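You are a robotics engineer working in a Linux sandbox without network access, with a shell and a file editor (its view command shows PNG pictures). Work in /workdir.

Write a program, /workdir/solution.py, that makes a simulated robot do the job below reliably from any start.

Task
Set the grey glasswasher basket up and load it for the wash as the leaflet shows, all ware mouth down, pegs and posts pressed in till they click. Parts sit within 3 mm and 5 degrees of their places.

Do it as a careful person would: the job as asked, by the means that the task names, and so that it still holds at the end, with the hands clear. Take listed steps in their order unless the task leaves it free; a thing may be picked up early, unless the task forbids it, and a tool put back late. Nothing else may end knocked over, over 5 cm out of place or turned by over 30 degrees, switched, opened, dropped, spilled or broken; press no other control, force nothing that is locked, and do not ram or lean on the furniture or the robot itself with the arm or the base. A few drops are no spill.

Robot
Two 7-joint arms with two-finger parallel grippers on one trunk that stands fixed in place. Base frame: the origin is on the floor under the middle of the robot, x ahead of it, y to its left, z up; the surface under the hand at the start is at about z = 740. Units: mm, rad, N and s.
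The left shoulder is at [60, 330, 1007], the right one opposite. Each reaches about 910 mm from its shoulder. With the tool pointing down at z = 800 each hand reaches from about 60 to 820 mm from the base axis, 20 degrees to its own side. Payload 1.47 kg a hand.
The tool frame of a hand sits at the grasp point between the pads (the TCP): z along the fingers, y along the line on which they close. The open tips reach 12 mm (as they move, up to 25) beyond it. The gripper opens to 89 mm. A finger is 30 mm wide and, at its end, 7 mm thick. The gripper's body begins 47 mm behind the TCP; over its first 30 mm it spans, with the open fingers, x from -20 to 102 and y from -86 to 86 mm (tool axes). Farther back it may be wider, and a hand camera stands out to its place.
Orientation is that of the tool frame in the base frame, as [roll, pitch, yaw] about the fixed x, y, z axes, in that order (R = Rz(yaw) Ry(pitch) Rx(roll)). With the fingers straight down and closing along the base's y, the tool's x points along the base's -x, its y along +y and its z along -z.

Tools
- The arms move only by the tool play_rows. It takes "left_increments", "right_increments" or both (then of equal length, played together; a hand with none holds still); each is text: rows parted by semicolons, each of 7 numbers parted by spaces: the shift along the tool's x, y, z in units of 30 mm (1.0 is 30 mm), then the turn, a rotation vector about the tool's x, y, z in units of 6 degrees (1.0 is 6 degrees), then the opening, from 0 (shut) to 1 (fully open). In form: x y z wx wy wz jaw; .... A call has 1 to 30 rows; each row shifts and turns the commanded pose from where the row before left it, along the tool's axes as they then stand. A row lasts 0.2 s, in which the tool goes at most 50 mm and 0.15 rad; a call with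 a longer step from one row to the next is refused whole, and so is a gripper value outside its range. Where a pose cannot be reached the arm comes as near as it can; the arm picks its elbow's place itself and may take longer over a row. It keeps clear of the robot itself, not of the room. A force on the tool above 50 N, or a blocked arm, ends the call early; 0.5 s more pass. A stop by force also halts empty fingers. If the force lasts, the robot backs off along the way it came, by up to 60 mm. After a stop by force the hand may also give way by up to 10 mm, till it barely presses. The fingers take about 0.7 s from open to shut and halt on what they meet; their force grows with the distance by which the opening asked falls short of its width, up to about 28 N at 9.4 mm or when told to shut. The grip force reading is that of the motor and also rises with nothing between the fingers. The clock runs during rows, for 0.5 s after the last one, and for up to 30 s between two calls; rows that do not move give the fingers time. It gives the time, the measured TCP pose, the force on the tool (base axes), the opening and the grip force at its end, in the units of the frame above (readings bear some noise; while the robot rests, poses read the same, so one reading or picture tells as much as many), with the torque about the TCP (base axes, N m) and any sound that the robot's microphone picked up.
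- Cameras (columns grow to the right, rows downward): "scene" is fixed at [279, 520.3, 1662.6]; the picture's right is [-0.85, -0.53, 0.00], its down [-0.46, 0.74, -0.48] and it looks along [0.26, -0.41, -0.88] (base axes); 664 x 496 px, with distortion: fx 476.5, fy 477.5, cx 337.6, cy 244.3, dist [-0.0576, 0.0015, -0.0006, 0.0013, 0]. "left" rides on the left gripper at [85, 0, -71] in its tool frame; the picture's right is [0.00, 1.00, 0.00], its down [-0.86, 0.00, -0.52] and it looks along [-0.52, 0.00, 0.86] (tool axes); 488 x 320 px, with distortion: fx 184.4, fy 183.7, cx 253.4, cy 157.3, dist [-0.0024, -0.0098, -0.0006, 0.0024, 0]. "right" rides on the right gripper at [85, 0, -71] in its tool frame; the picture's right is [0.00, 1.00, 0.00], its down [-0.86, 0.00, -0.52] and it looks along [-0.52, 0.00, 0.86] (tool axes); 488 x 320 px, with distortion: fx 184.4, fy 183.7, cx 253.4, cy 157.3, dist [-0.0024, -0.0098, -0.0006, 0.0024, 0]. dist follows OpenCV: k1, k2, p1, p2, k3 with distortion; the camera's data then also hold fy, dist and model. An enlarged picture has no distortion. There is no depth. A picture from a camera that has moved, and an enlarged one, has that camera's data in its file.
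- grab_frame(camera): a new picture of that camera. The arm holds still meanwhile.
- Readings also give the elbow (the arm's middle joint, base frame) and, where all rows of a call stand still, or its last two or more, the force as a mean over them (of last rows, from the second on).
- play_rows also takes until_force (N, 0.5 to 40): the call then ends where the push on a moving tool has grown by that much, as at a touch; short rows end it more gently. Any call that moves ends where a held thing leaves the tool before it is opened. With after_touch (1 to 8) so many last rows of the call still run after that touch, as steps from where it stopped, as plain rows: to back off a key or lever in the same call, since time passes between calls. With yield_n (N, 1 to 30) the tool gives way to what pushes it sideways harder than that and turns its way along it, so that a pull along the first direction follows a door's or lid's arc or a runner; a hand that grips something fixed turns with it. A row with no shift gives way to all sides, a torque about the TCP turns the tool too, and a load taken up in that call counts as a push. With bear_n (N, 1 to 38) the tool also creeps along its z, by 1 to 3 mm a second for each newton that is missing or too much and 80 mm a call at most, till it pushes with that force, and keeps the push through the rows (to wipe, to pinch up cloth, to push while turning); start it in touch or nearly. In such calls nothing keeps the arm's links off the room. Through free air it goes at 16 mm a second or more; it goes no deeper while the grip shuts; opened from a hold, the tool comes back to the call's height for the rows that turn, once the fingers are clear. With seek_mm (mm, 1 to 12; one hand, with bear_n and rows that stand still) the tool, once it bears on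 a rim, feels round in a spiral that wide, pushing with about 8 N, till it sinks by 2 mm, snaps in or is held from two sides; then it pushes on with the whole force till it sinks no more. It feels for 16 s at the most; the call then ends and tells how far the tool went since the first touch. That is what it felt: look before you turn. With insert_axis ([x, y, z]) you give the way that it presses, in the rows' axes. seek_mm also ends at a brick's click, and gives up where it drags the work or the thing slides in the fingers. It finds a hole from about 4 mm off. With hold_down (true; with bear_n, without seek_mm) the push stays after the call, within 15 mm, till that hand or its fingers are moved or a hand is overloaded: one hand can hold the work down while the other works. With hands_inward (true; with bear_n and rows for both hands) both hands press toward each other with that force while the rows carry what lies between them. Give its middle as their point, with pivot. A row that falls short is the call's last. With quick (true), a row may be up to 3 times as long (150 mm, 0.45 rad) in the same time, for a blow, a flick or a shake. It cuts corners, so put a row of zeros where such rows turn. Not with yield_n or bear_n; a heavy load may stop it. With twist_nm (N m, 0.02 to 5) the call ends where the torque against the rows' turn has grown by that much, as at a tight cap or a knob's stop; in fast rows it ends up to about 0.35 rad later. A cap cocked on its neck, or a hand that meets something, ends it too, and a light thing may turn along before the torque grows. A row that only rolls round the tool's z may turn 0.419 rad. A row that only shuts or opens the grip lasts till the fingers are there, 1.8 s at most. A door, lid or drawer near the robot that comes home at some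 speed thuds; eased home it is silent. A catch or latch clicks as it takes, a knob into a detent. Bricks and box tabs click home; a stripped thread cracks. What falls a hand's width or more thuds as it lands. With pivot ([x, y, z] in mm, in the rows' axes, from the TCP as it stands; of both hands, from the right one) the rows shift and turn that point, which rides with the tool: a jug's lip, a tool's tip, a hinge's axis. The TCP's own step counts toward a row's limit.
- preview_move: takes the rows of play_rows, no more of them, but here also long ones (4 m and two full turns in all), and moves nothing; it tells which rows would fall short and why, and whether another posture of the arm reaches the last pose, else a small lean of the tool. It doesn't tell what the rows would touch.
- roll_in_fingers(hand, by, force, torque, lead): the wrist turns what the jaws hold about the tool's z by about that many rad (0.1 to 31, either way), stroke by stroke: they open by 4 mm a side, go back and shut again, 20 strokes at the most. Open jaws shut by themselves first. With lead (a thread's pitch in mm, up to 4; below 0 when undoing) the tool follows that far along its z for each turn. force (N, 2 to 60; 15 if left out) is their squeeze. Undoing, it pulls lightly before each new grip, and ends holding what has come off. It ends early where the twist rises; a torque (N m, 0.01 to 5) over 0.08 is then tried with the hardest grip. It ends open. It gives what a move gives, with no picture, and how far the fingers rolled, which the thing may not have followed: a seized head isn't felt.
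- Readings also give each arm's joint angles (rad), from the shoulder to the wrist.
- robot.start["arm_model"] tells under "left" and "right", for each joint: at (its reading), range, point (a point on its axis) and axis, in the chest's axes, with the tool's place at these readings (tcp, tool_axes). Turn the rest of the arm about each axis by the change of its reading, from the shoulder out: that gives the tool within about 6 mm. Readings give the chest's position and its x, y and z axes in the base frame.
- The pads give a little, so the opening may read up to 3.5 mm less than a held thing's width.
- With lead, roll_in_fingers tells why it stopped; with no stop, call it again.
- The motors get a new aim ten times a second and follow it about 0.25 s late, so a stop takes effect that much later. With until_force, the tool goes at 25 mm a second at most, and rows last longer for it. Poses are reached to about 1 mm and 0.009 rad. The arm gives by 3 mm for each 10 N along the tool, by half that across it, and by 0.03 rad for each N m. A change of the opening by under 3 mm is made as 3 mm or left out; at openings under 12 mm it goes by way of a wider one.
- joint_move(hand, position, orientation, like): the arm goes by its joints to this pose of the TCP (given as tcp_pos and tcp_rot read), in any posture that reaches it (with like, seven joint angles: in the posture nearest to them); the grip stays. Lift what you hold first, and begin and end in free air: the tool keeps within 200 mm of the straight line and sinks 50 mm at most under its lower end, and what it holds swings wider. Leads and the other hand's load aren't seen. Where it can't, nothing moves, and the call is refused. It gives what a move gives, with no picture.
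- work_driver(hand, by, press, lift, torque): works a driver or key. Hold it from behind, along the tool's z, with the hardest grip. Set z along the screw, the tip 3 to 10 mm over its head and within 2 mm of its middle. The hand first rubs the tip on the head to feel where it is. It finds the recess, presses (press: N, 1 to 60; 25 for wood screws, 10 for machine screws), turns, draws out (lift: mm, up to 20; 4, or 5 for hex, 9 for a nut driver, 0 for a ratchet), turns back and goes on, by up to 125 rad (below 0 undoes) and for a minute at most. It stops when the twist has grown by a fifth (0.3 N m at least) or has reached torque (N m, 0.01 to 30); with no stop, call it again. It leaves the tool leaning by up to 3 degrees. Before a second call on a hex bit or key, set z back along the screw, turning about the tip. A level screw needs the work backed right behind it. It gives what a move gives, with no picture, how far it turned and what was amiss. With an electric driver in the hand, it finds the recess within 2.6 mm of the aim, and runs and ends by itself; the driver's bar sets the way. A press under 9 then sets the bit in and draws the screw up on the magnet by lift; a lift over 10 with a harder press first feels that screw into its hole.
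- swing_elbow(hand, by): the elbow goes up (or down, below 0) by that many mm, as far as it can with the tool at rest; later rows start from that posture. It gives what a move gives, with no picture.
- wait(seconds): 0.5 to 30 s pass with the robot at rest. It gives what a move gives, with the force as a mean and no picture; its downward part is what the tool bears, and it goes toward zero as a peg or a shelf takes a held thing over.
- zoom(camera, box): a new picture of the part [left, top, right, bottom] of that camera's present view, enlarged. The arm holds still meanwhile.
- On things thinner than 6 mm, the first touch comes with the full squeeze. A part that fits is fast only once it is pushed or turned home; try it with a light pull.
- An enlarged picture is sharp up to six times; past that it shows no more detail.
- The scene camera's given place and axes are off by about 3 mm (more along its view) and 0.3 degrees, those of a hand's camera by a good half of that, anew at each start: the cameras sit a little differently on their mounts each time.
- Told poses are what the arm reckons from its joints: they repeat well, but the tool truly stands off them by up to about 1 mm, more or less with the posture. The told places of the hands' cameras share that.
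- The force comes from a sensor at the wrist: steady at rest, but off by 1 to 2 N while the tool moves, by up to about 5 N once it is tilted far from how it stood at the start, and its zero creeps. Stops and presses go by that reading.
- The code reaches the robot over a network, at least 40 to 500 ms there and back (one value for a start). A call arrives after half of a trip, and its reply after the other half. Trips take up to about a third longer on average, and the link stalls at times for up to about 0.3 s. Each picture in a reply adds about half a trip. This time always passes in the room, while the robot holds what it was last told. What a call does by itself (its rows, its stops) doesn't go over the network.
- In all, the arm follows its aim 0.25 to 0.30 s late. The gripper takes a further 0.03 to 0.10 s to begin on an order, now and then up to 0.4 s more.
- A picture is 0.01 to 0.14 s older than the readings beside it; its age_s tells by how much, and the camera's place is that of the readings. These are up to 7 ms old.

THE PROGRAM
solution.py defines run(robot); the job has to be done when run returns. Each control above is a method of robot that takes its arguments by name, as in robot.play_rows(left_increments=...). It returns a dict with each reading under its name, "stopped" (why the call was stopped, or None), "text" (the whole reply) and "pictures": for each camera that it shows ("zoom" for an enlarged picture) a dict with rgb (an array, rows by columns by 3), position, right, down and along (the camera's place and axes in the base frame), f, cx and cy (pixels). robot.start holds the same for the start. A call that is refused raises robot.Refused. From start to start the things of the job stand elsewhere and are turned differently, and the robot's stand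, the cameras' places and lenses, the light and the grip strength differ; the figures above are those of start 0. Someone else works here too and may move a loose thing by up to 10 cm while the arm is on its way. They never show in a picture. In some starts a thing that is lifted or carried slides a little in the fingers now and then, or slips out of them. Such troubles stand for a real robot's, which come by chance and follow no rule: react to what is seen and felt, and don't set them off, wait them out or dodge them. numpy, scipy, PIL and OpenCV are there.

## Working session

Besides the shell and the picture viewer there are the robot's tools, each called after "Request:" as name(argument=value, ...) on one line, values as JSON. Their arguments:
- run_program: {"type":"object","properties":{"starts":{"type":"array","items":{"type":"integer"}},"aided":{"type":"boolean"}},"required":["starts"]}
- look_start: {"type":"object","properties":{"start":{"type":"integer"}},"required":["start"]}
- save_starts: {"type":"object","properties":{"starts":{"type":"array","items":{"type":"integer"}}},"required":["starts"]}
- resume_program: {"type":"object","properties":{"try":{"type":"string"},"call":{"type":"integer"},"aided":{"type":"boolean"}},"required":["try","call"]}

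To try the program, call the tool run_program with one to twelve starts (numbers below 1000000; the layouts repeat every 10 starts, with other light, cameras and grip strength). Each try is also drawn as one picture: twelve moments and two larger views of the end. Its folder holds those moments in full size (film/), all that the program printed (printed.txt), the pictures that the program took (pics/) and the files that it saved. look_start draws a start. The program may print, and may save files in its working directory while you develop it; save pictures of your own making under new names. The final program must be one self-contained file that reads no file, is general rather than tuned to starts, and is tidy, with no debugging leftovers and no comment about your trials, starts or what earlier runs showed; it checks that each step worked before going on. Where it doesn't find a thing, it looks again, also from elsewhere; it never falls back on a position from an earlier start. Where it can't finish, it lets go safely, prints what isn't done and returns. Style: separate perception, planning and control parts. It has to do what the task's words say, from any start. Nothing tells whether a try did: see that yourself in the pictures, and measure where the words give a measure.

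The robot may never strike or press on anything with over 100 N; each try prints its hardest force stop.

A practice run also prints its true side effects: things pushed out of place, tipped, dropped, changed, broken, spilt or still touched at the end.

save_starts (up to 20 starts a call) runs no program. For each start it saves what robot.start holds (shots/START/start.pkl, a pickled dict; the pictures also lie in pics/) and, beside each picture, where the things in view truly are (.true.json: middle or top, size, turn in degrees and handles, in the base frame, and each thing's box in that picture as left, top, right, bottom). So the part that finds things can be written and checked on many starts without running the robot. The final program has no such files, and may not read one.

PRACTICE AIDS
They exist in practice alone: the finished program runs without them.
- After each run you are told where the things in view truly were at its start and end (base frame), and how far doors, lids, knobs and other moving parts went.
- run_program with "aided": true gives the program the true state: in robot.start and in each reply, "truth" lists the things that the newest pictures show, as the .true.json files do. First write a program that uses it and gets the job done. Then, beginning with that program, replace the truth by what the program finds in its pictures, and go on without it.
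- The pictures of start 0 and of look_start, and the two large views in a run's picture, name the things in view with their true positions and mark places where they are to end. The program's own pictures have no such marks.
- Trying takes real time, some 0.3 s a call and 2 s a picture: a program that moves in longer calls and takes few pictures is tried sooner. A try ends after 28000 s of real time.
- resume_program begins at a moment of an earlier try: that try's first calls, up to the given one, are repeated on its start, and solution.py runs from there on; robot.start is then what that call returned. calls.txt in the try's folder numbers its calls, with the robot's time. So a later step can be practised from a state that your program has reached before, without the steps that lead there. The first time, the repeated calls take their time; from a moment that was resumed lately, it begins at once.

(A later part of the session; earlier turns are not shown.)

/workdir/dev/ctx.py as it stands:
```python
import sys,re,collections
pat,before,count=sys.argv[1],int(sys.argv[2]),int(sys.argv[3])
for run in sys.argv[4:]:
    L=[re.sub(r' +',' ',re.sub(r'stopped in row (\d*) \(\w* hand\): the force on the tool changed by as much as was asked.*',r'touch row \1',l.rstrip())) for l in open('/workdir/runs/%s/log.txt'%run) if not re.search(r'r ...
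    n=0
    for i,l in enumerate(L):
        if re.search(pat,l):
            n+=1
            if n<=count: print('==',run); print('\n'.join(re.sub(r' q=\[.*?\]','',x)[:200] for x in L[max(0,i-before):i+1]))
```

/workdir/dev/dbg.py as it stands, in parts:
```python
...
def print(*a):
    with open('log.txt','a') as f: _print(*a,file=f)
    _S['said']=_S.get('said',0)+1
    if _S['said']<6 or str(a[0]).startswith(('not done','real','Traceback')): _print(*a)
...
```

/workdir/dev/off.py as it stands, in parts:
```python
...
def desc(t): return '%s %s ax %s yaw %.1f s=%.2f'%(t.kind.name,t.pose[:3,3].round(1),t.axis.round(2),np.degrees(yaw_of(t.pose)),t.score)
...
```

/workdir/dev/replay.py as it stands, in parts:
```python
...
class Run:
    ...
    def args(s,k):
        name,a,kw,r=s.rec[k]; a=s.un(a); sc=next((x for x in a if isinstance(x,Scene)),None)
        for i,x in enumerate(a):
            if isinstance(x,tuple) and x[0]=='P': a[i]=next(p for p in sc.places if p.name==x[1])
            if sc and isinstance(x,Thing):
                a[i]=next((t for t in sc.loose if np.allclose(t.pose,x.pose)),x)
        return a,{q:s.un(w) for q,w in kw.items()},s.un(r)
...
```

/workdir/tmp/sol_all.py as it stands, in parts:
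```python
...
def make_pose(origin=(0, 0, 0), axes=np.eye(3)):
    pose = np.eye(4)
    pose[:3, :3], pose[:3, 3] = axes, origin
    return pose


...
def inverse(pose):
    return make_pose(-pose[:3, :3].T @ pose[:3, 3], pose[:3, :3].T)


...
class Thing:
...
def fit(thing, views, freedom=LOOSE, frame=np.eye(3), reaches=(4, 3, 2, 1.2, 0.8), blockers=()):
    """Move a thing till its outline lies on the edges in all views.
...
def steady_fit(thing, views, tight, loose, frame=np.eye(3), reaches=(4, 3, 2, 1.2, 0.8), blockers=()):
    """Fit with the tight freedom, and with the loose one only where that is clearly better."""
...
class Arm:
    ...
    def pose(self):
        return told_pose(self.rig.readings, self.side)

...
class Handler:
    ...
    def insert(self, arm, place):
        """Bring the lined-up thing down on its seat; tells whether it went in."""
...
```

```bash
cd /workdir; cat src/60_control.py src/70_job.py; cat dev/dbg.py dev/replay.py dev/off.py dev/ed.py dev/show.sh
```

```text
# =============================================================================
# Control: the arms
# =============================================================================

EMPTY_GRIP = 0.4
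LONGEST_LEAD = 34.0     # an arm whose aim is farther ahead of it counts as blocked


class Trouble(Exception):
    """A step did not work out; the job looks again and retries."""


class Blocked(Trouble):
    """An arm could not go where it was sent."""


class Astray(Trouble):
    """A thing is not where it was last known to be."""

    def __init__(self, message, thing):
        super().__init__(f"the {thing.kind.name} {message}")
        self.thing = thing


class Slipped(Astray):
    """A thing has left the fingers."""


def told_pose(readings, side):
    return make_pose(readings[f"{side}_tcp_pos"], Rotation.from_euler("xyz", readings[f"{side}_tcp_rot"]).as_matrix())


class Arm:
    """One arm with its gripper and camera."""

    def __init__(self, rig, side):
        self.rig, self.side = rig, side
        self.chain = Chain(rig.robot.start, side)
        self.rest = make_pose(REST * (1, np.sign(self.chain.shoulder[1]), 1), pointing_down(0))
        self.aim = self.pose            # the commanded pose, which rows add to
        self.jaw = FULL_OPENING         # the commanded opening
        self.held = None                # what it holds, in the tool frame; with no score if that is unsure
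        self.gains = white_balance([rig.robot.start["pictures"][side]])
        self.mount_errors = []

    def reading(self, name):
        return np.array(self.rig.readings[f"{self.side}_{name}"], float)

    @property
    def pose(self):
        return told_pose(self.rig.readings, self.side)

    @property
    def joints(self):
        return self.reading("joint angles")

    @property
    def parked(self):
        return pose_gap(self.pose, self.rest)[0] < 8

    @property
    def opening(self):
        return float(self.reading("gripper_width"))

    @property
    def mount_error(self):
        return np.median(self.mount_errors, 0) if self.mount_errors else np.zeros(3)

    @property
    def load(self):
        """The held thing where it is now."""
        return self.held.at(self.pose)

    @property
    def grasp(self):
        return Grasp(inverse(self.held.pose), self.opening + 1.5, 0.0, rough=not self.held.score)

    @property
    def solids(self):
        return self.chain.link_solids(self.joints) + hand_solids(self.pose, self.opening)

    def solids_at(self, tool):
        """Links and hand as they would stand at a tool pose near the present one."""
        joints, _ = self.chain.approach(self.joints, tool, 6)
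        return self.chain.link_solids(joints) + hand_solids(tool, self.opening)

    def rows(self, poses):
        """The rows from the commanded pose through the poses, as the argument of a call."""
        rows = []
        for last, pose in zip([self.aim] + poses, poses):
            step = inverse(last) @ pose
            numbers = [*step[:3, 3] / 30, *rotvec_of(step[:3, :3]) / (6 * DEG), self.jaw / FULL_OPENING]
            rows.append(" ".join(f"{number:.5f}" for number in numbers))
        return {f"{self.side}_increments": ";".join(rows)}

    def would_meet_itself(self, poses):
        """Whether the robot, by its own reckoning, would be in its own way."""
        sampled = poses[::-int(np.ceil(len(poses) / 30))][::-1]
        return "would meet" in self.rig.call("preview_move", **self.rows(sampled))["text"]

    def play(self, poses, **options):
        """Run through the poses, one to a row; tells whether the way was gone to its end."""
        for first in range(0, len(poses), 30):
            batch = poses[first:first + 30]
            stopped = self.rig.call("play_rows", **self.rows(batch), **options)["stopped"]
            self.aim = batch[-1]
            if stopped:
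                self.aim = self.pose
            self.check_grip(stopped or "")
            if stopped:
                return False
        return True

    def check_grip(self, stopped=""):
        if self.held and (self.opening < EMPTY_GRIP or "left the tool" in stopped):
            load, self.held = self.load, None
            raise Slipped("has slipped from the fingers", load)

    def follow(self, poses):
        """Go through poses in free air."""
        finished = self.play(poses)
        distance, angle = pose_gap(self.pose, poses[-1])
        if distance > 2 or angle > 0.02:
            self.aim = self.pose
        if not finished or distance > 8 or angle > 0.06:
            raise Blocked(f"the {self.side} hand did not get there")

    def move(self, goal, step=15.0):
        self.follow(blend(self.aim, goal, 0.08, step, eased=True))

    def settle(self, goal):
        """Go to a pose, and take up what the arm stops short by."""
        self.move(goal)
        for _ in range(2):
            pose = self.pose
            distance, angle = pose_gap(pose, goal)
            if distance < 0.6 and angle < 0.006:
                return
            self.play([make_pose(self.aim[:3, 3] + 0.7 * (goal - pose)[:3, 3],
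                                 turn(0.7 * rotvec_of(goal[:3, :3] @ pose[:3, :3].T)) @ self.aim[:3, :3])])

    def feel(self, way, force, step=2.0):
        """Creep along a way till the push has grown by so much, twice at one spot; tells how far the tool got."""
        start, origin, gone = self.aim, self.pose[:3, 3], -np.inf
        for _ in range(4):
            finished = self.play(blend(self.aim, shifted(start, way), 1, step), until_force=force)
            before, gone = gone, float((self.pose[:3, 3] - origin) @ unit(way))
            if not finished:
                self.aim = shifted(start, (self.pose - start)[:3, 3] @ unit(way) * unit(way))
            if finished or gone < before + 2 or gone > np.linalg.norm(way) - 2:
                break
        return gone

    def press(self, depth, most):
        """Push straight down, harder step by step, till something clicks or has sunk by the depth.

        The aim leads the tool by what the arm gives, so the push has no sideways
        part that would drag the basket. Returns how far the tool sank.
        """
        clicks, zero, top = self.rig.clicks, self.reading("force"), self.pose[2, 3]
        start, full = self.aim, 0
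        for _ in range(12):
            force = self.reading("force") - zero
            full += force[2] > most - 2.5
            if self.rig.clicks > clicks or top - self.pose[2, 3] > depth or full >= 2:
                break
            shift, spin = self.chain.give(self.joints, force - Z * min(force[2] + 12, most + 1))
            share = np.clip((LONGEST_LEAD - pose_gap(self.aim, self.pose)[0]) / np.linalg.norm(shift), 0, 1)
            full += share < 0.1
            goal = make_pose(self.aim[:3, 3] + share * shift, turn(share * spin) @ self.aim[:3, :3])
            if not self.play(blend(self.aim, goal, 1, 3) + [goal]):
                break
        sunk = top - self.pose[2, 3]
        self.play(blend(self.aim, shifted(start, -Z * (sunk - 0.5)), 1, 8))
        return sunk

    def set_jaw(self, opening):
        opening = float(np.clip(opening, 0, FULL_OPENING))
        if abs(opening - self.jaw) > 0.5:
            self.jaw = opening
            self.play([self.aim])

    def change_posture(self, goal):
        """Go by the joints to a pose in free air, into the elbow-up posture."""
        self.rig.call("joint_move", hand=self.side, position=goal[:3, 3].tolist(),
                      orientation=Rotation.from_matrix(goal[:3, :3]).as_euler("xyz").tolist(),
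                      like=self.chain.posture(goal).tolist())
        self.aim = self.pose

    def look(self, points=None, margin=10.0):
        """A view from the hand's camera: enlarged on the points, or else whole."""
        if points is None:
            picture = self.rig.call("grab_frame", camera=self.side)["pictures"][self.side]
        else:
            picture = self.rig.call("zoom", camera=self.side, box=self.frame_on(points, margin))["pictures"]["zoom"]
        blockers = hand_solids(self.pose, self.opening)[:-1] + self.rig.other(self).solids
        return View(picture, self.gains, self.mount_error, blockers)

    def frame_on(self, points, margin):
        """The box in the hand camera's picture that holds the points."""
        start = self.rig.robot.start
        view = View(start["pictures"][self.side], mount_error=self.mount_error)
        points = carry(told_pose(start, self.side) @ inverse(self.pose), np.atleast_2d(points))
        pixels, pad = view.project(points), (margin / view.pixel_size(points))[:, None]
        low, high = np.clip((pixels - pad).min(0), 0, view.size), np.clip((pixels + pad).max(0), 0, view.size)
        size = view.size * np.clip(((high - low) / view.size).max(), 1 / 6, 0.98)
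        corner = np.clip((low + high - size) / 2, 0, view.size - size)
        return [round(float(value), 1) for value in (*corner, *(corner + size))]

    def calibrate(self):
        """Measure the camera's place once more against the open fingers."""
        if len(self.mount_errors) < 5 and self.opening > FULL_OPENING - 0.5:
            error = measure_mount(self.look(carry(self.pose, lattice((-16, 16), (-55, 55), (-10, 12))), 4), self.pose)
            if error is not None:
                self.mount_errors.append(self.mount_error + error)


class Rig:
    """The robot: its two arms and its newest readings."""

    def __init__(self, robot):
        self.robot = robot
        self.readings = dict(robot.start)
        self.clicks = 0
        self.left, self.right = Arm(self, "left"), Arm(self, "right")
        self.arms = (self.right, self.left)

    def call(self, control, **arguments):
        try:
            reply = getattr(self.robot, control)(**arguments)
        except self.robot.Refused as refusal:
            for arm in self.arms:
                arm.aim = arm.pose
            raise Blocked(f"{control} was refused: {refusal}") from refusal
        self.readings.update(reply)
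        heard = reply["text"].partition("heard:")[2]
        self.clicks += "snap" in heard or "click" in heard
        return reply

    def other(self, arm):
        return self.right if arm is self.left else self.left


# =============================================================================
# The job
# =============================================================================

class Job:
    """Fills the leaflet's places one by one, and sets right what goes wrong on the way."""

    def __init__(self, robot):
        self.rig, self.scene = Rig(robot), Scene()
        self.scout = Scout(self.rig, self.scene)
        self.handler = Handler(self.rig, self.scene, self.scout)

    @property
    def carrier(self):
        return next((arm for arm in self.rig.arms if arm.held), None)

    def persist(self, what, step, done=None, tries=24):
        """Repeat a step till it is done, or else till it goes through; tells whether that came about."""
        trouble = None
        for _ in range(tries):
            try:
                if trouble:
                    self.recover(trouble)
                trouble = None
                if done and done():
                    return True
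                step()
                if not done:
                    return True
            except Trouble as raised:
                print(f"{what}: {raised}")
                trouble = raised
        return bool(done and done())

    def recover(self, trouble):
        self.part_arms(all_the_way=isinstance(trouble, Blocked))
        if isinstance(trouble, Astray) and trouble.thing.kind is BASKET:
            if not self.scout.check_basket():
                self.scout.find_basket()
        elif isinstance(trouble, Astray):
            place = self.scene.place_under(trouble.thing) if isinstance(trouble, Slipped) else None
            if place:
                place.thing = Thing(place.kind, place.pose)
            else:
                self.scout.look_round(trouble.thing)

    def part_arms(self, all_the_way=True):
        """Get the arms to their rests, whichever is free to go first; or else only one of them."""
        arms = sorted(self.rig.arms, key=lambda arm: (bool(arm.held), -arm.pose[2, 3]))
        for attempt, arm in enumerate(arms * 3):
            if not all_the_way and any(arm.parked for arm in arms):
                return
            try:
                self.scout.park(arm)
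            except Blocked:
                if attempt:
                    away = unit((arm.pose - self.rig.other(arm).pose)[:3, 3] * (1, 1, 0))
                    arm.feel(40 * away + 40 * Z, 8, 5)

    def get_ready(self):
        for arm in self.rig.arms:
            arm.change_posture(arm.rest)
        self.scout.find_basket()
        self.scout.survey(WARE)
        self.scout.survey(DIVIDERS + PEGS + [POST])

    def advance(self, place):
        """Take the next step that brings a thing to this place."""
        arm = self.carrier
        if arm is None:
            return self.handler.mend(place) if place.thing else self.fetch(place)
        if arm.held.kind is place.kind and not place.thing and not arm.grasp.rough:
            _, tool = plan_place(arm.chain, self.scene, place, arm.grasp)
            if tool is not None:
                return self.handler.seat(arm, place, tool)
            plan = plan_handover(arm.chain, self.rig.other(arm).chain, self.scene, place, arm.grasp)
            if plan is not None:
                return self.handler.hand_over(arm, *plan)
        return self.handler.lay_down(arm)

    def fetch(self, place):
        """Pick up a thing for the place, or else a neighbour that bars the way to it."""
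        scene = self.scene
        thing, views = self.scout.locate(place.kind)
        _, grasp, arm = self.handler.best_pick(scene, thing, place)
        if grasp is not None:
            return self.handler.pick(thing, views, grasp, arm)
        scene.misses.append(thing.middle)
        for other in sorted(scene.loose, key=lambda other: np.linalg.norm(other.middle - thing.middle))[1:3]:
            if other.kind.stem and self.handler.best_pick(scene.variant([other]), thing, place)[1] is not None:
                return self.shift(other)
        raise Trouble(f"the {thing.kind.name} lies where it can't be taken")

    def shift(self, hint):
        """Move a peg or post to a free spot."""
        place = self.scene.next_place(hint.kind)
        thing = None
        if place and not self.carrier:
            thing, views = self.scout.inspect(hint)
        if thing:
            _, grasp, arm = self.handler.best_pick(self.scene, thing, place)
            if grasp is None:
                raise Trouble(f"the {thing.kind.name} lies where it can't be taken")
            self.handler.pick(thing, views, grasp, arm)
        if self.carrier:
            self.handler.lay_down(self.carrier)

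    def hemmed_in_posts(self):
        """The posts that would be hard to reach once the ware and the other posts stand in the basket."""
        scene, finished = self.scene, self.scene.variant(finished=True)
        return [thing for thing in scene.loose
                if thing.kind is POST and thing.score > 0.55 and clearance(thing.middle, [scene.inside]) < 130
                and self.handler.best_pick(finished, thing, finished.places[-1])[0] > DETOUR_COST]

    def review(self):
        """Measure all the ware once more, since later steps may have shifted it."""
        views = self.handler.registered(self.scout.basket_views())
        for place in self.scene.places:
            if place.kind in WARE:
                self.handler.measure(place, views)

    def work(self):
        """Go through the places in their order; tells whether all of them got done."""
        first_ware = next(place for place in self.scene.places if place.kind in WARE)
        for place in self.scene.places:
            if place is first_ware and not place.thing:
                for post in self.hemmed_in_posts():
                    self.persist("making room", lambda: self.shift(post), tries=3)
            if not self.persist(place.name, lambda: self.advance(place), lambda: place.done):
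                return False
        return True

    def finish(self):
        self.persist("letting go", lambda: self.handler.lay_down(self.carrier), lambda: not self.carrier, 5)
        self.persist("parking", self.part_arms, lambda: all(arm.parked for arm in self.rig.arms), 3)
        for place in self.scene.places:
            if not place.done:
                print(f"not done: the {place.name}")

    def run(self):
        if self.persist("looking over the table", self.get_ready, tries=3) and self.work():
            self.persist("last look", self.review, tries=3)
            self.work()
        self.finish()


def run(robot):
    Job(robot).run()

# ---- debug wrappers (development only) ----
import time as _t, pickle as _pk, os as _os, traceback as _tb
np.set_printoptions(precision=2,suppress=True,linewidth=200)
_S={'t':0,'n':0,'pic':0,'depth':0,'calls':0}
_print=print
def _log(*a):
    with open('log.txt','a') as f: _print('[%5.0f #%d]'%(_S['t'],_S['calls']),' '*_S['depth'],*a,file=f)
def print(*a):
    with open('log.txt','a') as f: _print(*a,file=f)
    _S['said']=_S.get('said',0)+1
    if _S['said']<6 or str(a[0]).startswith(('not done','real','Traceback')): _print(*a)
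def _d(t):
    if t is None: return 'None'
    if isinstance(t,Thing): return '<%s %s ax%s yaw%.1f s%.2f>'%(t.kind.name,t.pose[:3,3].round(1),t.axis.round(3),np.degrees(yaw_of(t.pose)),t.score)
    if isinstance(t,Grasp): return '<G p%s z%s w%.1f/%.1f c%.2f%s>'%(t.tool[:3,3].round(1),t.tool[:3,2].round(2),t.width,t.opening,t.cost,' ROUGH'*t.rough)
    if isinstance(t,np.ndarray) and t.shape==(4,4): return '<T %s z%s x%s>'%(t[:3,3].round(1),t[:3,2].round(2),t[:3,0].round(2))
    if isinstance(t,View): return 'v%d'%t.n
    if isinstance(t,(list,tuple)): return '['+' '.join(_d(x) for x in t[:12])+']'
    if isinstance(t,Arm): return t.side
    if isinstance(t,Place): return t.name
    if isinstance(t,Kind): return t.name
    if isinstance(t,(float,np.floating)): return '%.2f'%t
    if isinstance(t,(bool,int,np.bool_)): return str(t)
    if isinstance(t,np.ndarray) and t.size<8: return str(t)
    return '.'
_call=Rig.call
def _c(self,control,**k):
    r=_call(self,control,**k); _S['calls']+=1; _S['t']=self.readings['time']
    if _S.get('trace'): a=_S['trace']; _log('   . F',a.reading('force'),'z %.1f'%a.pose[2,3],'xy',a.pose[:2,3].round(1),'lead',(a.aim-a.pose)[:3,3].round(1))
    odd=[l for l in r['text'].split('\n') if not l.startswith(('left_','right_','time','chest')) and 'joints allow' not in l and l.strip() and 'stops so far' not in l and 'every row is in reach' not in l]
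    if odd and control not in('zoom','grab_frame'): _log('  ~',control,' | '.join(odd)[:230])
    return r
Rig.call=_c
_look=Arm.look
def _l(self,*a,**k):
    v=_look(self,*a,**k); _S['pic']+=1; v.n=_S['pic']; _os.makedirs('v',exist_ok=True)
    d=dict(v.__dict__); d['rgb']=np.clip(v.rgb,0,255).astype(np.uint8); d['blockers']=[(s.pose,s.half,s.round) for s in v.blockers]; d['tool']=self.pose; d['opening']=self.opening
    _pk.dump(d,open('v/%d.pkl'%v.n,'wb')); return v
Arm.look=_l
def _plain(x):
    if isinstance(x,Thing): return ('T',x.kind.name,x.pose,x.score)
    if isinstance(x,View): return ('V',x.n,x.eye)
    if isinstance(x,Solid): return ('S',x.pose,x.half,x.round)
    if isinstance(x,Kind): return ('K',x.name)
    if isinstance(x,Grasp): return ('G',x.tool,x.width,x.cost,x.play,x.rough)
    if isinstance(x,Chain): return ('C','left' if x.shoulder[1]>0 else 'right')
    if isinstance(x,Place): return ('P',x.name)
    if isinstance(x,Scene): return ('Sc',_plain(x.basket),_plain(x.holder),_plain(x.fixtures),_plain(x.loose),[_plain(p.thing) for p in x.places],[p.clicked for p in x.places],_plain(x.vacated),list(x.misses),list(x.failed_tools))
    if isinstance(x,(list,tuple)): return [_plain(y) for y in x]
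    if isinstance(x,(np.ndarray,float,int,np.floating,bool,np.bool_)) or x is None: return x
    return None
_REC=[]
def _wrap(owner,name,pre=False,post=True,inner=False,extra=None):
    f=owner[name] if isinstance(owner,dict) else getattr(owner,name)
    def g(*a,**k):
        if inner and _S.get('in'): return f(*a,**k)
        args=a if isinstance(owner,dict) or owner is Arm else a[1:]
        if pre: _log('>',name,*[_d(x) for x in args]); _S['depth']+=1
        t0=_t.time(); pa=_plain(a) if inner else None
        if inner: _S['in']=True
        try: r=f(*a,**k)
        finally:
            if pre: _S['depth']-=1
            if inner: _S['in']=False
        tag=''
        if inner: _REC.append((name,pa if name not in('register','support','measure_mount') else None,{q:_plain(w) for q,w in k.items()},_plain(r))); tag='r%d'%(len(_REC)-1)
        if post: _log(name,tag,*([] if pre else [x for x in map(_d,args) if x!='.' and '. .' not in x and not x.startswith('<') and len(x)<40 and not x[1:2].isdigit()]),'->',_d(r),extra(*a) if extra else '','(%.0fs)'%(_t.time()-t0) if _t.time()-t0>1.5 else '')
        return r
    if isinstance(owner,dict): owner[name]=g
    else: setattr(owner,name,g)
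for _n in 'laid_flat steady_fit refit_spigot fit find_round find_dividers find_in_hand measure_mount register holder_under support plan_pick plan_place plan_handover plan_lay_down'.split(): _wrap(globals(),_n,inner=True)
for _n in 'find_leaflet find_canisters'.split(): _wrap(globals(),_n,inner=True)
for _n in 'survey inspect look_round find_basket check_basket'.split(): _wrap(Scout,_n,pre=True,post=False)
for _n in 'pick mend hand_over lay_down seat press_home'.split(): _wrap(Handler,_n,pre=True,post=False)
_wrap(Handler,'take',extra=lambda s,arm,*a:'w=%.1f F=%s'%(arm.opening,arm.reading('force')))
_wrap(Handler,'measure',extra=lambda s,place,*a:'ERR %s %.1fmm %.1fdeg s%.2f clicks %d'%((place.thing.pose-place.pose)[:3,3],place.error[0],place.error[1]/DEG,place.thing.score,s.rig.clicks))
_press=Arm.press
def _p(self,*a):
    _S['trace']=self; r=_press(self,*a); _S['trace']=None; return r
Arm.press=_p
_wrap(Arm,'press')
_wrap(Arm,'feel',extra=lambda arm,way,force,*a:'of %.1f f%s F=%s q=%s'%(np.linalg.norm(way),force,arm.reading('force'),arm.reading('joint angles')))
_wrap(Arm,'change_posture')
_route=Scout.route
def _r(self,arm,goal):
    t0=_t.time(); r=_route(self,arm,goal)
    if r is None or _t.time()-t0>3:
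        _REC.append(('route',[_plain(self.scene),arm.side,goal,[(a.aim,a.pose,a.joints,a.opening,_plain(a.held)) for a in self.rig.arms]],{},None))
        _log('route r%d'%(len(_REC)-1),arm.side,_d(arm.aim),_d(goal),'NONE' if r is None else len(r),'(%.0fs)'%(_t.time()-t0))
    return r
Scout.route=_r
_wrap(Job,'review',pre=True,post=False)
_KINDS={k.name:k for k in [BASKET,HOLDER,LONG_DIVIDER,CROSS_DIVIDER,POST]+PEGS+WARE}
def _un(x):
    if isinstance(x,list): return [_un(y) for y in x]
    if isinstance(x,tuple):
        if x[0]=='T': return Thing(_KINDS[x[1]],x[2],x[3])
        if x[0]=='S': return Solid(*x[1:])
    return x
_STATES={}
_adv=Job.advance
def _a(self,place):
    _STATES[_S['calls']]=(_plain(self.scene),[(a.aim,a.jaw,_plain(a.held),a.gains,list(a.mount_errors)) for a in self.rig.arms],dict((k,v) for k,v in self.rig.readings.items() if k not in('pictures','truth')))
    _pk.dump(_STATES,open('states.pkl','wb')); _pk.dump((_REC,{}),open('rec.pkl','wb'))
    if _S['t']>3600: raise SystemError('too long')
    return _adv(self,place)
Job.advance=_a
def _resume(robot,run_name,call):
    root='/workdir/runs/%s/'%run_name; now=robot.start
    robot.start=_pk.load(open(root+'start.pkl','rb')); _pk.dump(robot.start,open('start.pkl','wb'))
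    job=Job(robot); sc,arms,readings=_pk.load(open(root+'states.pkl','rb'))[call]
    job.rig.readings.update(readings); job.rig.readings.update(now); _S['calls']=call
    s=job.scene; s.basket,s.holder,s.fixtures,s.loose=map(_un,sc[1:5])
    for p,t in zip(s.places,sc[5]): p.thing=_un(t)
    for p,c in zip(s.places,sc[6] if len(sc)>6 else [bool(p.thing and p.kind.stem) for p in s.places]): p.clicked=c
    if len(sc)>6: s.vacated,s.misses,s.failed_tools=_un(sc[7]),sc[8],sc[9]
    for a,(aim,jaw,held,gains,me) in zip(job.rig.arms,arms): a.aim,a.jaw,a.held,a.gains,a.mount_errors=aim,jaw,_un(held),gains,me
    job.rig.call('wait',seconds=0.5); globals().get('AFTER',lambda j:(j.work() and (j.review(),j.work()),j.finish()))(job)
_run=run
def run(robot):
    t0=_t.time()
    _pk.dump(robot.start,open('start.pkl','wb'))
    try: _resume(robot,*RESUME) if 'RESUME' in globals() else _run(robot)
    except Exception: print(_tb.format_exc())
    _pk.dump((_REC,{k:v for k,v in robot.start.items() if k!='pictures'}),open('rec.pkl','wb')); print('real %.0f s, sim %.0f s, %d lines'%(_t.time()-t0,_S['t'],_S.get('said',0)))
from off import *
KINDS={k.name:k for k in [BASKET,HOLDER,LONG_DIVIDER,CROSS_DIVIDER,POST]+PEGS+WARE}
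class Run:
    def __init__(s,name):
        s.root='/workdir/runs/%s/'%name; s.start=pickle.load(open(s.root+'start.pkl','rb'))
        try: s.rec=pickle.load(open(s.root+'rec.pkl','rb'))[0]
        except Exception: s.rec=None
        s.chains={k:Chain(s.start,k) for k in('left','right')}; s.cache={}
    def view(s,n,eye=None):
        d=pickle.load(open(s.root+'v/%d.pkl'%n,'rb')); v=View.__new__(View); v.__dict__.update(d)
        v.rgb=v.rgb.astype(np.float32); v.blockers=[Solid(*b) for b in v.blockers]; v._images={}
        if eye is not None: v.eye=eye
        return v
    def un(s,x):
        if isinstance(x,list): return [s.un(y) for y in x]
        if isinstance(x,tuple):
            t=x[0]
            if t=='T': return Thing(KINDS[x[1]],x[2],x[3])
            if t=='S': return Solid(*x[1:])
            if t=='V': return s.view(x[1],x[2])
            if t=='K': return KINDS.get(x[1])
            if t=='G': return Grasp(*x[1:])
            if t=='C': return s.chains[x[1]]
            if t=='P': return x
            if t=='Sc':
                sc=Scene(); sc.basket,sc.holder,sc.fixtures,sc.loose=map(s.un,x[1:5])
                for p,t in zip(sc.places,x[5]): p.thing=s.un(t)
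                if len(x)>6: sc.vacated,sc.misses,sc.failed_tools=s.un(x[7]),x[8],x[9]
                return sc
        return x
    def args(s,k):
        name,a,kw,r=s.rec[k]; a=s.un(a); sc=next((x for x in a if isinstance(x,Scene)),None)
        for i,x in enumerate(a):
            if isinstance(x,tuple) and x[0]=='P': a[i]=next(p for p in sc.places if p.name==x[1])
            if sc and isinstance(x,Thing):
                a[i]=next((t for t in sc.loose if np.allclose(t.pose,x.pose)),x)
        return a,{q:s.un(w) for q,w in kw.items()},s.un(r)
    def call(s,k):
        a,kw,r=s.args(k); return getattr(sol_all,s.rec[k][0])(*a,**kw)
    def states(s): return pickle.load(open(s.root+'states.pkl','rb'))
import sys,glob,json,time,pickle
src=''.join(open(f).read() for f in sorted(glob.glob('/workdir/src/*.py')))
open('/workdir/tmp/sol_all.py','w').write(src)
sys.path.insert(0,'/workdir/tmp')
from sol_all import *
import sol_all
np.set_printoptions(precision=2,suppress=True,linewidth=160)
def loadpic(f):
    d=json.load(open(f[:-4]+'.json')); d={k:(np.array(v,float) if isinstance(v,list) else v) for k,v in d.items()}
    d['rgb']=cv2.imread(f)[:,:,::-1].copy(); return d
def toolpose(pic):
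    r,d,a=[np.array(pic[k]) for k in('right','down','along')]
    R=np.column_stack([-0.855*d-0.518*a,r,-0.518*d+0.855*a])
    return make_pose(pic['position']-R@np.array([85.5,0,-71.7]),R)
def mkview(f,gains=np.ones(3),err=np.zeros(3),w=88.9):
    p=loadpic(f); T=toolpose(p)
    return View(p,gains,err,[s.at(T) for s in finger_solids(w)+body_solids(w)])
def overlay(view,things,s=1,gamma=1.0):
    im=(255*(np.clip(view.rgb[:,:,::-1],0,255)/255)**gamma).astype(np.uint8); im=cv2.resize(im,None,fx=s,fy=s,interpolation=cv2.INTER_CUBIC)
    for t in things:
        P,_=outline(view,t); P=P[view.sees(P)]
        for u,v in view.project(P):
            x,y=int(round((u+.5)*s-.5)),int(round((v+.5)*s-.5)); im[y:y+1,x:x+1]=(255,0,255) if t.kind.colour in('green','light') else (0,255,0)
    return im
def tile(ims,n,f='/workdir/tmp/a.png'):
    h=max(i.shape[0] for i in ims); w=max(i.shape[1] for i in ims)
    T=[np.pad(i,((0,h-i.shape[0]),(0,w-i.shape[1]),(0,0))) for i in ims]
    while len(T)%n: T.append(T[0]*0)
    cv2.imwrite(f,np.vstack([np.hstack(T[k:k+n]) for k in range(0,len(T),n)]))
def desc(t): return '%s %s ax %s yaw %.1f s=%.2f'%(t.kind.name,t.pose[:3,3].round(1),t.axis.round(2),np.degrees(yaw_of(t.pose)),t.score)
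def wire(im,view,solids,col=(0,255,255),s=1):
    for so in solids:
        if so.round: segs=[np.vstack([c,c[:1]]) for c in (carry(so.pose,circle(so.half[0],24,z)) for z in(-so.half[2],so.half[2]))]
        else:
            C=so.corners(); segs=[np.linspace(C[i],C[j],12) for i in range(8) for j in range(i) if bin(i^j).count('1')==1]
        for P in segs:
            if (view.depth(P)>10).all(): cv2.polylines(im,[np.rint(((view.project(P)+.5)*s-.5)*4).astype(np.int32)],False,col,1,cv2.LINE_AA,2)
    return im
def sub(path,old,new):
    path='/workdir/src/'+path if '/' not in path else path
    s=open(path).read(); assert s.count(old)==1,(path,old,s.count(old)); open(path,'w').write(s.replace(old,new))
def between(path,a,b,new):
    path='/workdir/src/'+path if '/' not in path else path
    s=open(path).read(); i=s.index(a); j=s.index(b,i+1) if b else len(s); open(path,'w').write(s[:i]+new+s[j:])
G,T,P,K,L,C,S,J='10_geometry.py 20_things.py 30_perception.py 40_kinematics.py 50_planning.py 60_control.py 65_skills.py 70_job.py'.split()
#!/bin/bash
# show.sh run from-pattern lines
cut -c1-${W:-200} /workdir/runs/$1/log.txt | grep -v "register\|support\|measure_mount\|-> \[\]" | sed 's/stopped in row \([0-9]*\) (\([a-z]*\) hand): the force on the tool changed by as much as was asked.*/touch row \1/; s/  */ /g' | awk -v p="$2" 'f||$0~p{f=1;print}' | head -${3:-60}
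```

```bash
cd /workdir; ls runs | tail -12; cat > tmp/u1.py <<'E'
import sys; sys.path.insert(0,'/workdir/dev')
from replay import *
for name,ks in (('021_start50',(79,106,114,121)),('021_start57',(82,83,91))):
    R=Run(name)
    for k in ks:
        a,kw,r=R.args(k); fn=R.rec[k][0]
        print(name,k,fn,[desc(t) for t in r] if isinstance(r,list) else desc(r))
        if fn=='steady_fit':
            for sl in (0,-9,9,-18,18):
                t=Thing(a[0].kind,a[0].pose@make_pose(X*sl)); s=steady_fit(t,*a[1:],**kw)
                print('   ',sl,desc(s),(inverse(r.pose)@s.pose)[:3,3])
        if fn=='find_in_hand':
            for sl in (0,-9,9,-18,18):
                t=Thing(a[0].kind,a[0].pose@make_pose(X*sl)); s=fit(t,a[2],(8, 1.5, 8, 0.05, 0.3, 0.05),a[1][:3,:3],(5, 4, 3, 2, 1.2, 0.8),a[3])
                print('   ',sl,desc(s),(inverse(r.pose)@s.pose)[:3,3])
        if fn=='find_dividers':
            for d in r:
              for sl in (0,-9,9,-18,18):
                t=Thing(d.kind,d.pose@make_pose(X*sl)); s=fit(t,a[1],(20, 20, 1, 0.01, 0.005, 0.5), d.pose[:3,:3], (6, 4, 2, 1.2))
                print('   ',sl,desc(s),(inverse(d.pose)@s.pose)[:3,3])
E
python tmp/u1.py
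```

```text
019_start49
020_start49
021_start50
021_start51
021_start52
021_start53
021_start54
021_start55
021_start56
021_start57
021_start58
021_start59
021_start50 79 steady_fit cross divider [ 718.9 -168.1  790.4] ax [-0. -0.  1.] yaw 90.8 s=0.80
    0 cross divider [ 718.9 -168.1  790.4] ax [-0. -0.  1.] yaw 90.8 s=0.81 [ 0.01  0.   -0.01]
    -9 cross divider [ 718.9 -168.1  790.4] ax [-0. -0.  1.] yaw 90.8 s=0.80 [ 0.01  0.01 -0.01]
    9 cross divider [ 718.9 -168.1  790.5] ax [-0. -0.  1.] yaw 90.7 s=0.81 [ 0.02 -0.02  0.07]
    -18 cross divider [ 717.7 -173.5  785.8] ax [0.01 0.04 1.  ] yaw 91.4 s=0.80 [-5.39  1.24 -4.6 ]
    18 cross divider [ 718.7 -146.9  790.9] ax [-0. -0.  1.] yaw 90.8 s=0.75 [21.18 -0.12  0.39]
021_start50 106 steady_fit cross divider [ 718.4 -185.3  794.3] ax [-0.  0.  1.] yaw 90.8 s=0.86
    0 cross divider [ 718.3 -183.   794.3] ax [-0.  0.  1.] yaw 90.8 s=0.86 [ 2.23 -0.   -0.  ]
    -9 cross divider [ 718.5 -193.3  794.3] ax [-0.  0.  1.] yaw 90.8 s=0.82 [-8.08 -0.    0.  ]
    9 cross divider [ 718.2 -171.   794.3] ax [-0.  0.  1.] yaw 90.8 s=0.91 [14.25 -0.01 -0.  ]
    -18 cross divider [ 718.6 -198.5  794.3] ax [-0.  0.  1.] yaw 90.8 s=0.79 [-13.26  -0.    -0.  ]
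    18 cross divider [ 718.2 -171.   794.3] ax [-0.  0.  1.] yaw 90.8 s=0.90 [14.27 -0.01  0.  ]
021_start50 114 find_in_hand cross divider [554.1  63.1 860.1] ax [-0.  0.  1.] yaw -0.1 s=0.76
    0 cross divider [554.2  63.3 859.9] ax [-0.    0.01  1.  ] yaw -0.2 s=0.79 [ 0.05  0.12 -0.21]
    -9 cross divider [545.8  63.3 859.9] ax [-0.    0.01  1.  ] yaw -0.2 s=0.76 [-8.37  0.14 -0.22]
    9 cross divider [567.6  63.2 859.9] ax [-0.    0.01  1.  ] yaw -0.2 s=0.95 [13.5   0.09 -0.2 ]
    -18 cross divider [537.4  63.3 859.9] ax [-0.    0.01  1.  ] yaw -0.2 s=0.70 [-16.74   0.15  -0.2 ]
    18 cross divider [567.7  63.2 859.9] ax [-0.    0.01  1.  ] yaw -0.2 s=0.95 [13.52  0.09 -0.19]
021_start50 121 find_in_hand cross divider [554.2  63.8 849. ] ax [-0.   -0.01  1.  ] yaw -179.9 s=0.79
    0 cross divider [556.   63.8 849. ] ax [-0.   -0.01  1.  ] yaw -179.9 s=0.77 [-1.79 -0.   -0.  ]
    -9 cross divider [562.9  63.8 849. ] ax [-0.   -0.01  1.  ] yaw -179.9 s=0.78 [-8.66  0.   -0.01]
    9 cross divider [545.7  63.8 849. ] ax [-0.   -0.01  1.  ] yaw -179.9 s=0.81 [ 8.53 -0.01 -0.01]
    -18 cross divider [572.1  63.8 849.1] ax [-0.   -0.01  1.  ] yaw -179.9 s=0.72 [-17.87  -0.01  -0.  ]
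    18 cross divider [537.9  63.8 848.8] ax [-0.  0.  1.] yaw -179.9 s=0.88 [16.3  -0.01 -0.14]
021_start57 82 find_dividers ['cross divider [ 736.7 -297.7  794.4] ax [ 0.01 -0.    1.  ] yaw 88.9 s=0.51']
    0 cross divider [ 736.4 -297.7  794.5] ax [ 0.01 -0.    1.  ] yaw 88.9 s=0.49 [-0.02  0.3   0.03]
    -9 cross divider [ 736.3 -297.8  794.5] ax [ 0.01 -0.    1.  ] yaw 88.9 s=0.49 [-0.17  0.4   0.01]
    9 cross divider [ 736.8 -281.4  794.5] ax [ 0.01 -0.    1.  ] yaw 89.1 s=0.56 [16.27  0.21  0.02]
    -18 cross divider [ 736.3 -304.2  794.4] ax [ 0.01 -0.    1.  ] yaw 89.0 s=0.47 [-6.51  0.35 -0.01]
    18 cross divider [ 736.8 -281.1  794.4] ax [ 0.01 -0.    1.  ] yaw 89.2 s=0.56 [16.57  0.22 -0.01]
021_start57 83 steady_fit cross divider [ 734.1 -294.7  794.4] ax [ 0.01 -0.    1.  ] yaw 90.1 s=0.92
    0 cross divider [ 734.1 -295.   794.4] ax [ 0.01 -0.    1.  ] yaw 90.1 s=0.91 [-0.29  0.    0.  ]
    -9 cross divider [ 734.1 -307.1  794.4] ax [ 0.01 -0.    1.  ] yaw 90.1 s=0.85 [-12.36  -0.    -0.01]
    9 cross divider [ 734.  -281.9  794.4] ax [ 0.01 -0.    1.  ] yaw 90.2 s=0.98 [12.79  0.   -0.08]
    -18 cross divider [ 734.1 -318.2  794.4] ax [ 0.01 -0.    1.  ] yaw 90.1 s=0.83 [-23.44   0.    -0.  ]
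    18 cross divider [ 734.  -281.9  794.4] ax [ 0.01 -0.    1.  ] yaw 90.2 s=0.98 [12.82  0.   -0.09]
021_start57 91 find_in_hand cross divider [605.3 -37.5 856.6] ax [ 0.03 -0.    1.  ] yaw 0.0 s=0.85
    0 cross divider [605.5 -37.5 856.6] ax [ 0.03 -0.    1.  ] yaw 0.0 s=0.85 [ 0.26 -0.    0.  ]
    -9 cross divider [599.  -37.5 856.8] ax [ 0.03 -0.    1.  ] yaw 0.0 s=0.81 [-6.24 -0.    0.01]
    9 cross divider [617.8 -37.5 856.2] ax [ 0.03 -0.    1.  ] yaw 0.0 s=0.97 [12.56 -0.01 -0.01]
    -18 cross divider [586.4 -37.5 857.2] ax [ 0.03 -0.    1.  ] yaw 0.0 s=0.76 [-18.83  -0.     0.  ]
    18 cross divider [617.9 -37.5 856.2] ax [ 0.03 -0.    1.  ] yaw 0.0 s=0.97 [12.61 -0.01 -0.  ]
```

```bash
cd /workdir; grep -n "slipped\|left the tool" runs/0[12]*/log.txt | cut -c1-260 | head -40; python dev/ctx.py "post has slipped" 8 1 021_start55 | cut -c1-250
```

```text
runs/016_start34/log.txt:603:[ 1277 #459]     ~ play_rows stops so far: 3, the hardest at 61 N | stopped in row 6 (left hand): the held thing left the tool; the commanded pose is now the measured one
runs/016_start34/log.txt:604:right red beaker: the red beaker has slipped from the fingers
runs/021_start55/log.txt:414:[ 1092 #555]     ~ play_rows stopped in row 6 (left hand): the held thing left the tool; the commanded pose is now the measured one
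runs/021_start55/log.txt:415:middle green glass: the green glass has slipped from the fingers
runs/021_start55/log.txt:715:[ 1876 #949]     ~ play_rows heard: thud | stopped in row 14 (right hand): the held thing left the tool; the commanded pose is now the measured one
runs/021_start55/log.txt:716:near right post: the post has slipped from the fingers
runs/021_start56/log.txt:113:[  242 #123]     ~ play_rows stopped in row 4 (right hand): the held thing left the tool; the commanded pose is now the measured one
runs/021_start56/log.txt:114:left cross divider: the cross divider has slipped from the fingers
runs/021_start58/log.txt:572:[ 1338 #706]     ~ play_rows stopped in row 1 (left hand): the held thing left the tool; the commanded pose is now the measured one
runs/021_start58/log.txt:573:left amber glass: the amber glass has slipped from the fingers
== 021_start55
[ 1858 #942] fit r452 [v278 v279 v280] -> <post [537.8 -62.4 763. ] ax[-0.07 0.96 -0.26] yaw1.6 s0.98>
[ 1867 #946] feel right [ 0.47 0.06 -30. ] 4 -> 29.88 of 30.0 f4 F=[-0.1 -1.1 -0.6] (2s)
[ 1868 #947] take right -> True w=22.1 F=[ 0.2 -1. -0.6] (5s)
[ 1870 #948] feel right [ 0. 0. 24.] 4 -> 24.00 of 24.0 f20 F=[ 0.1 -1.2 -1. ] (2s)
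[ 1870 #948] plan_place r454 near right post -> [inf None]
[ 1870 #948] plan_handover r455 near right post -> [<T [ 520. -120. 890.4] z[0. 0.77 0.64] x[ 0.98 0.11 -0.14]> <G p[-0. 0. 53.1] z[ 0. -0. -1.] w22.0/34.0 c0.01>] (4s)
[ 1870 #948] > hand_over right <T [ 520. -120. 890.4] z[0. 0.77 0.64] x[ 0.98 0.11 -0.14]> <G p[-0. 0. 53.1] z[ 0. -0. -1.] w22.0/34.0 c0.01>
[ 1876 #949] ~ play_rows heard: thud | stopped in row 14 (right hand): the held thing left the tool; the commanded pose is now the measured one
near right post: the post has slipped from the fingers
```

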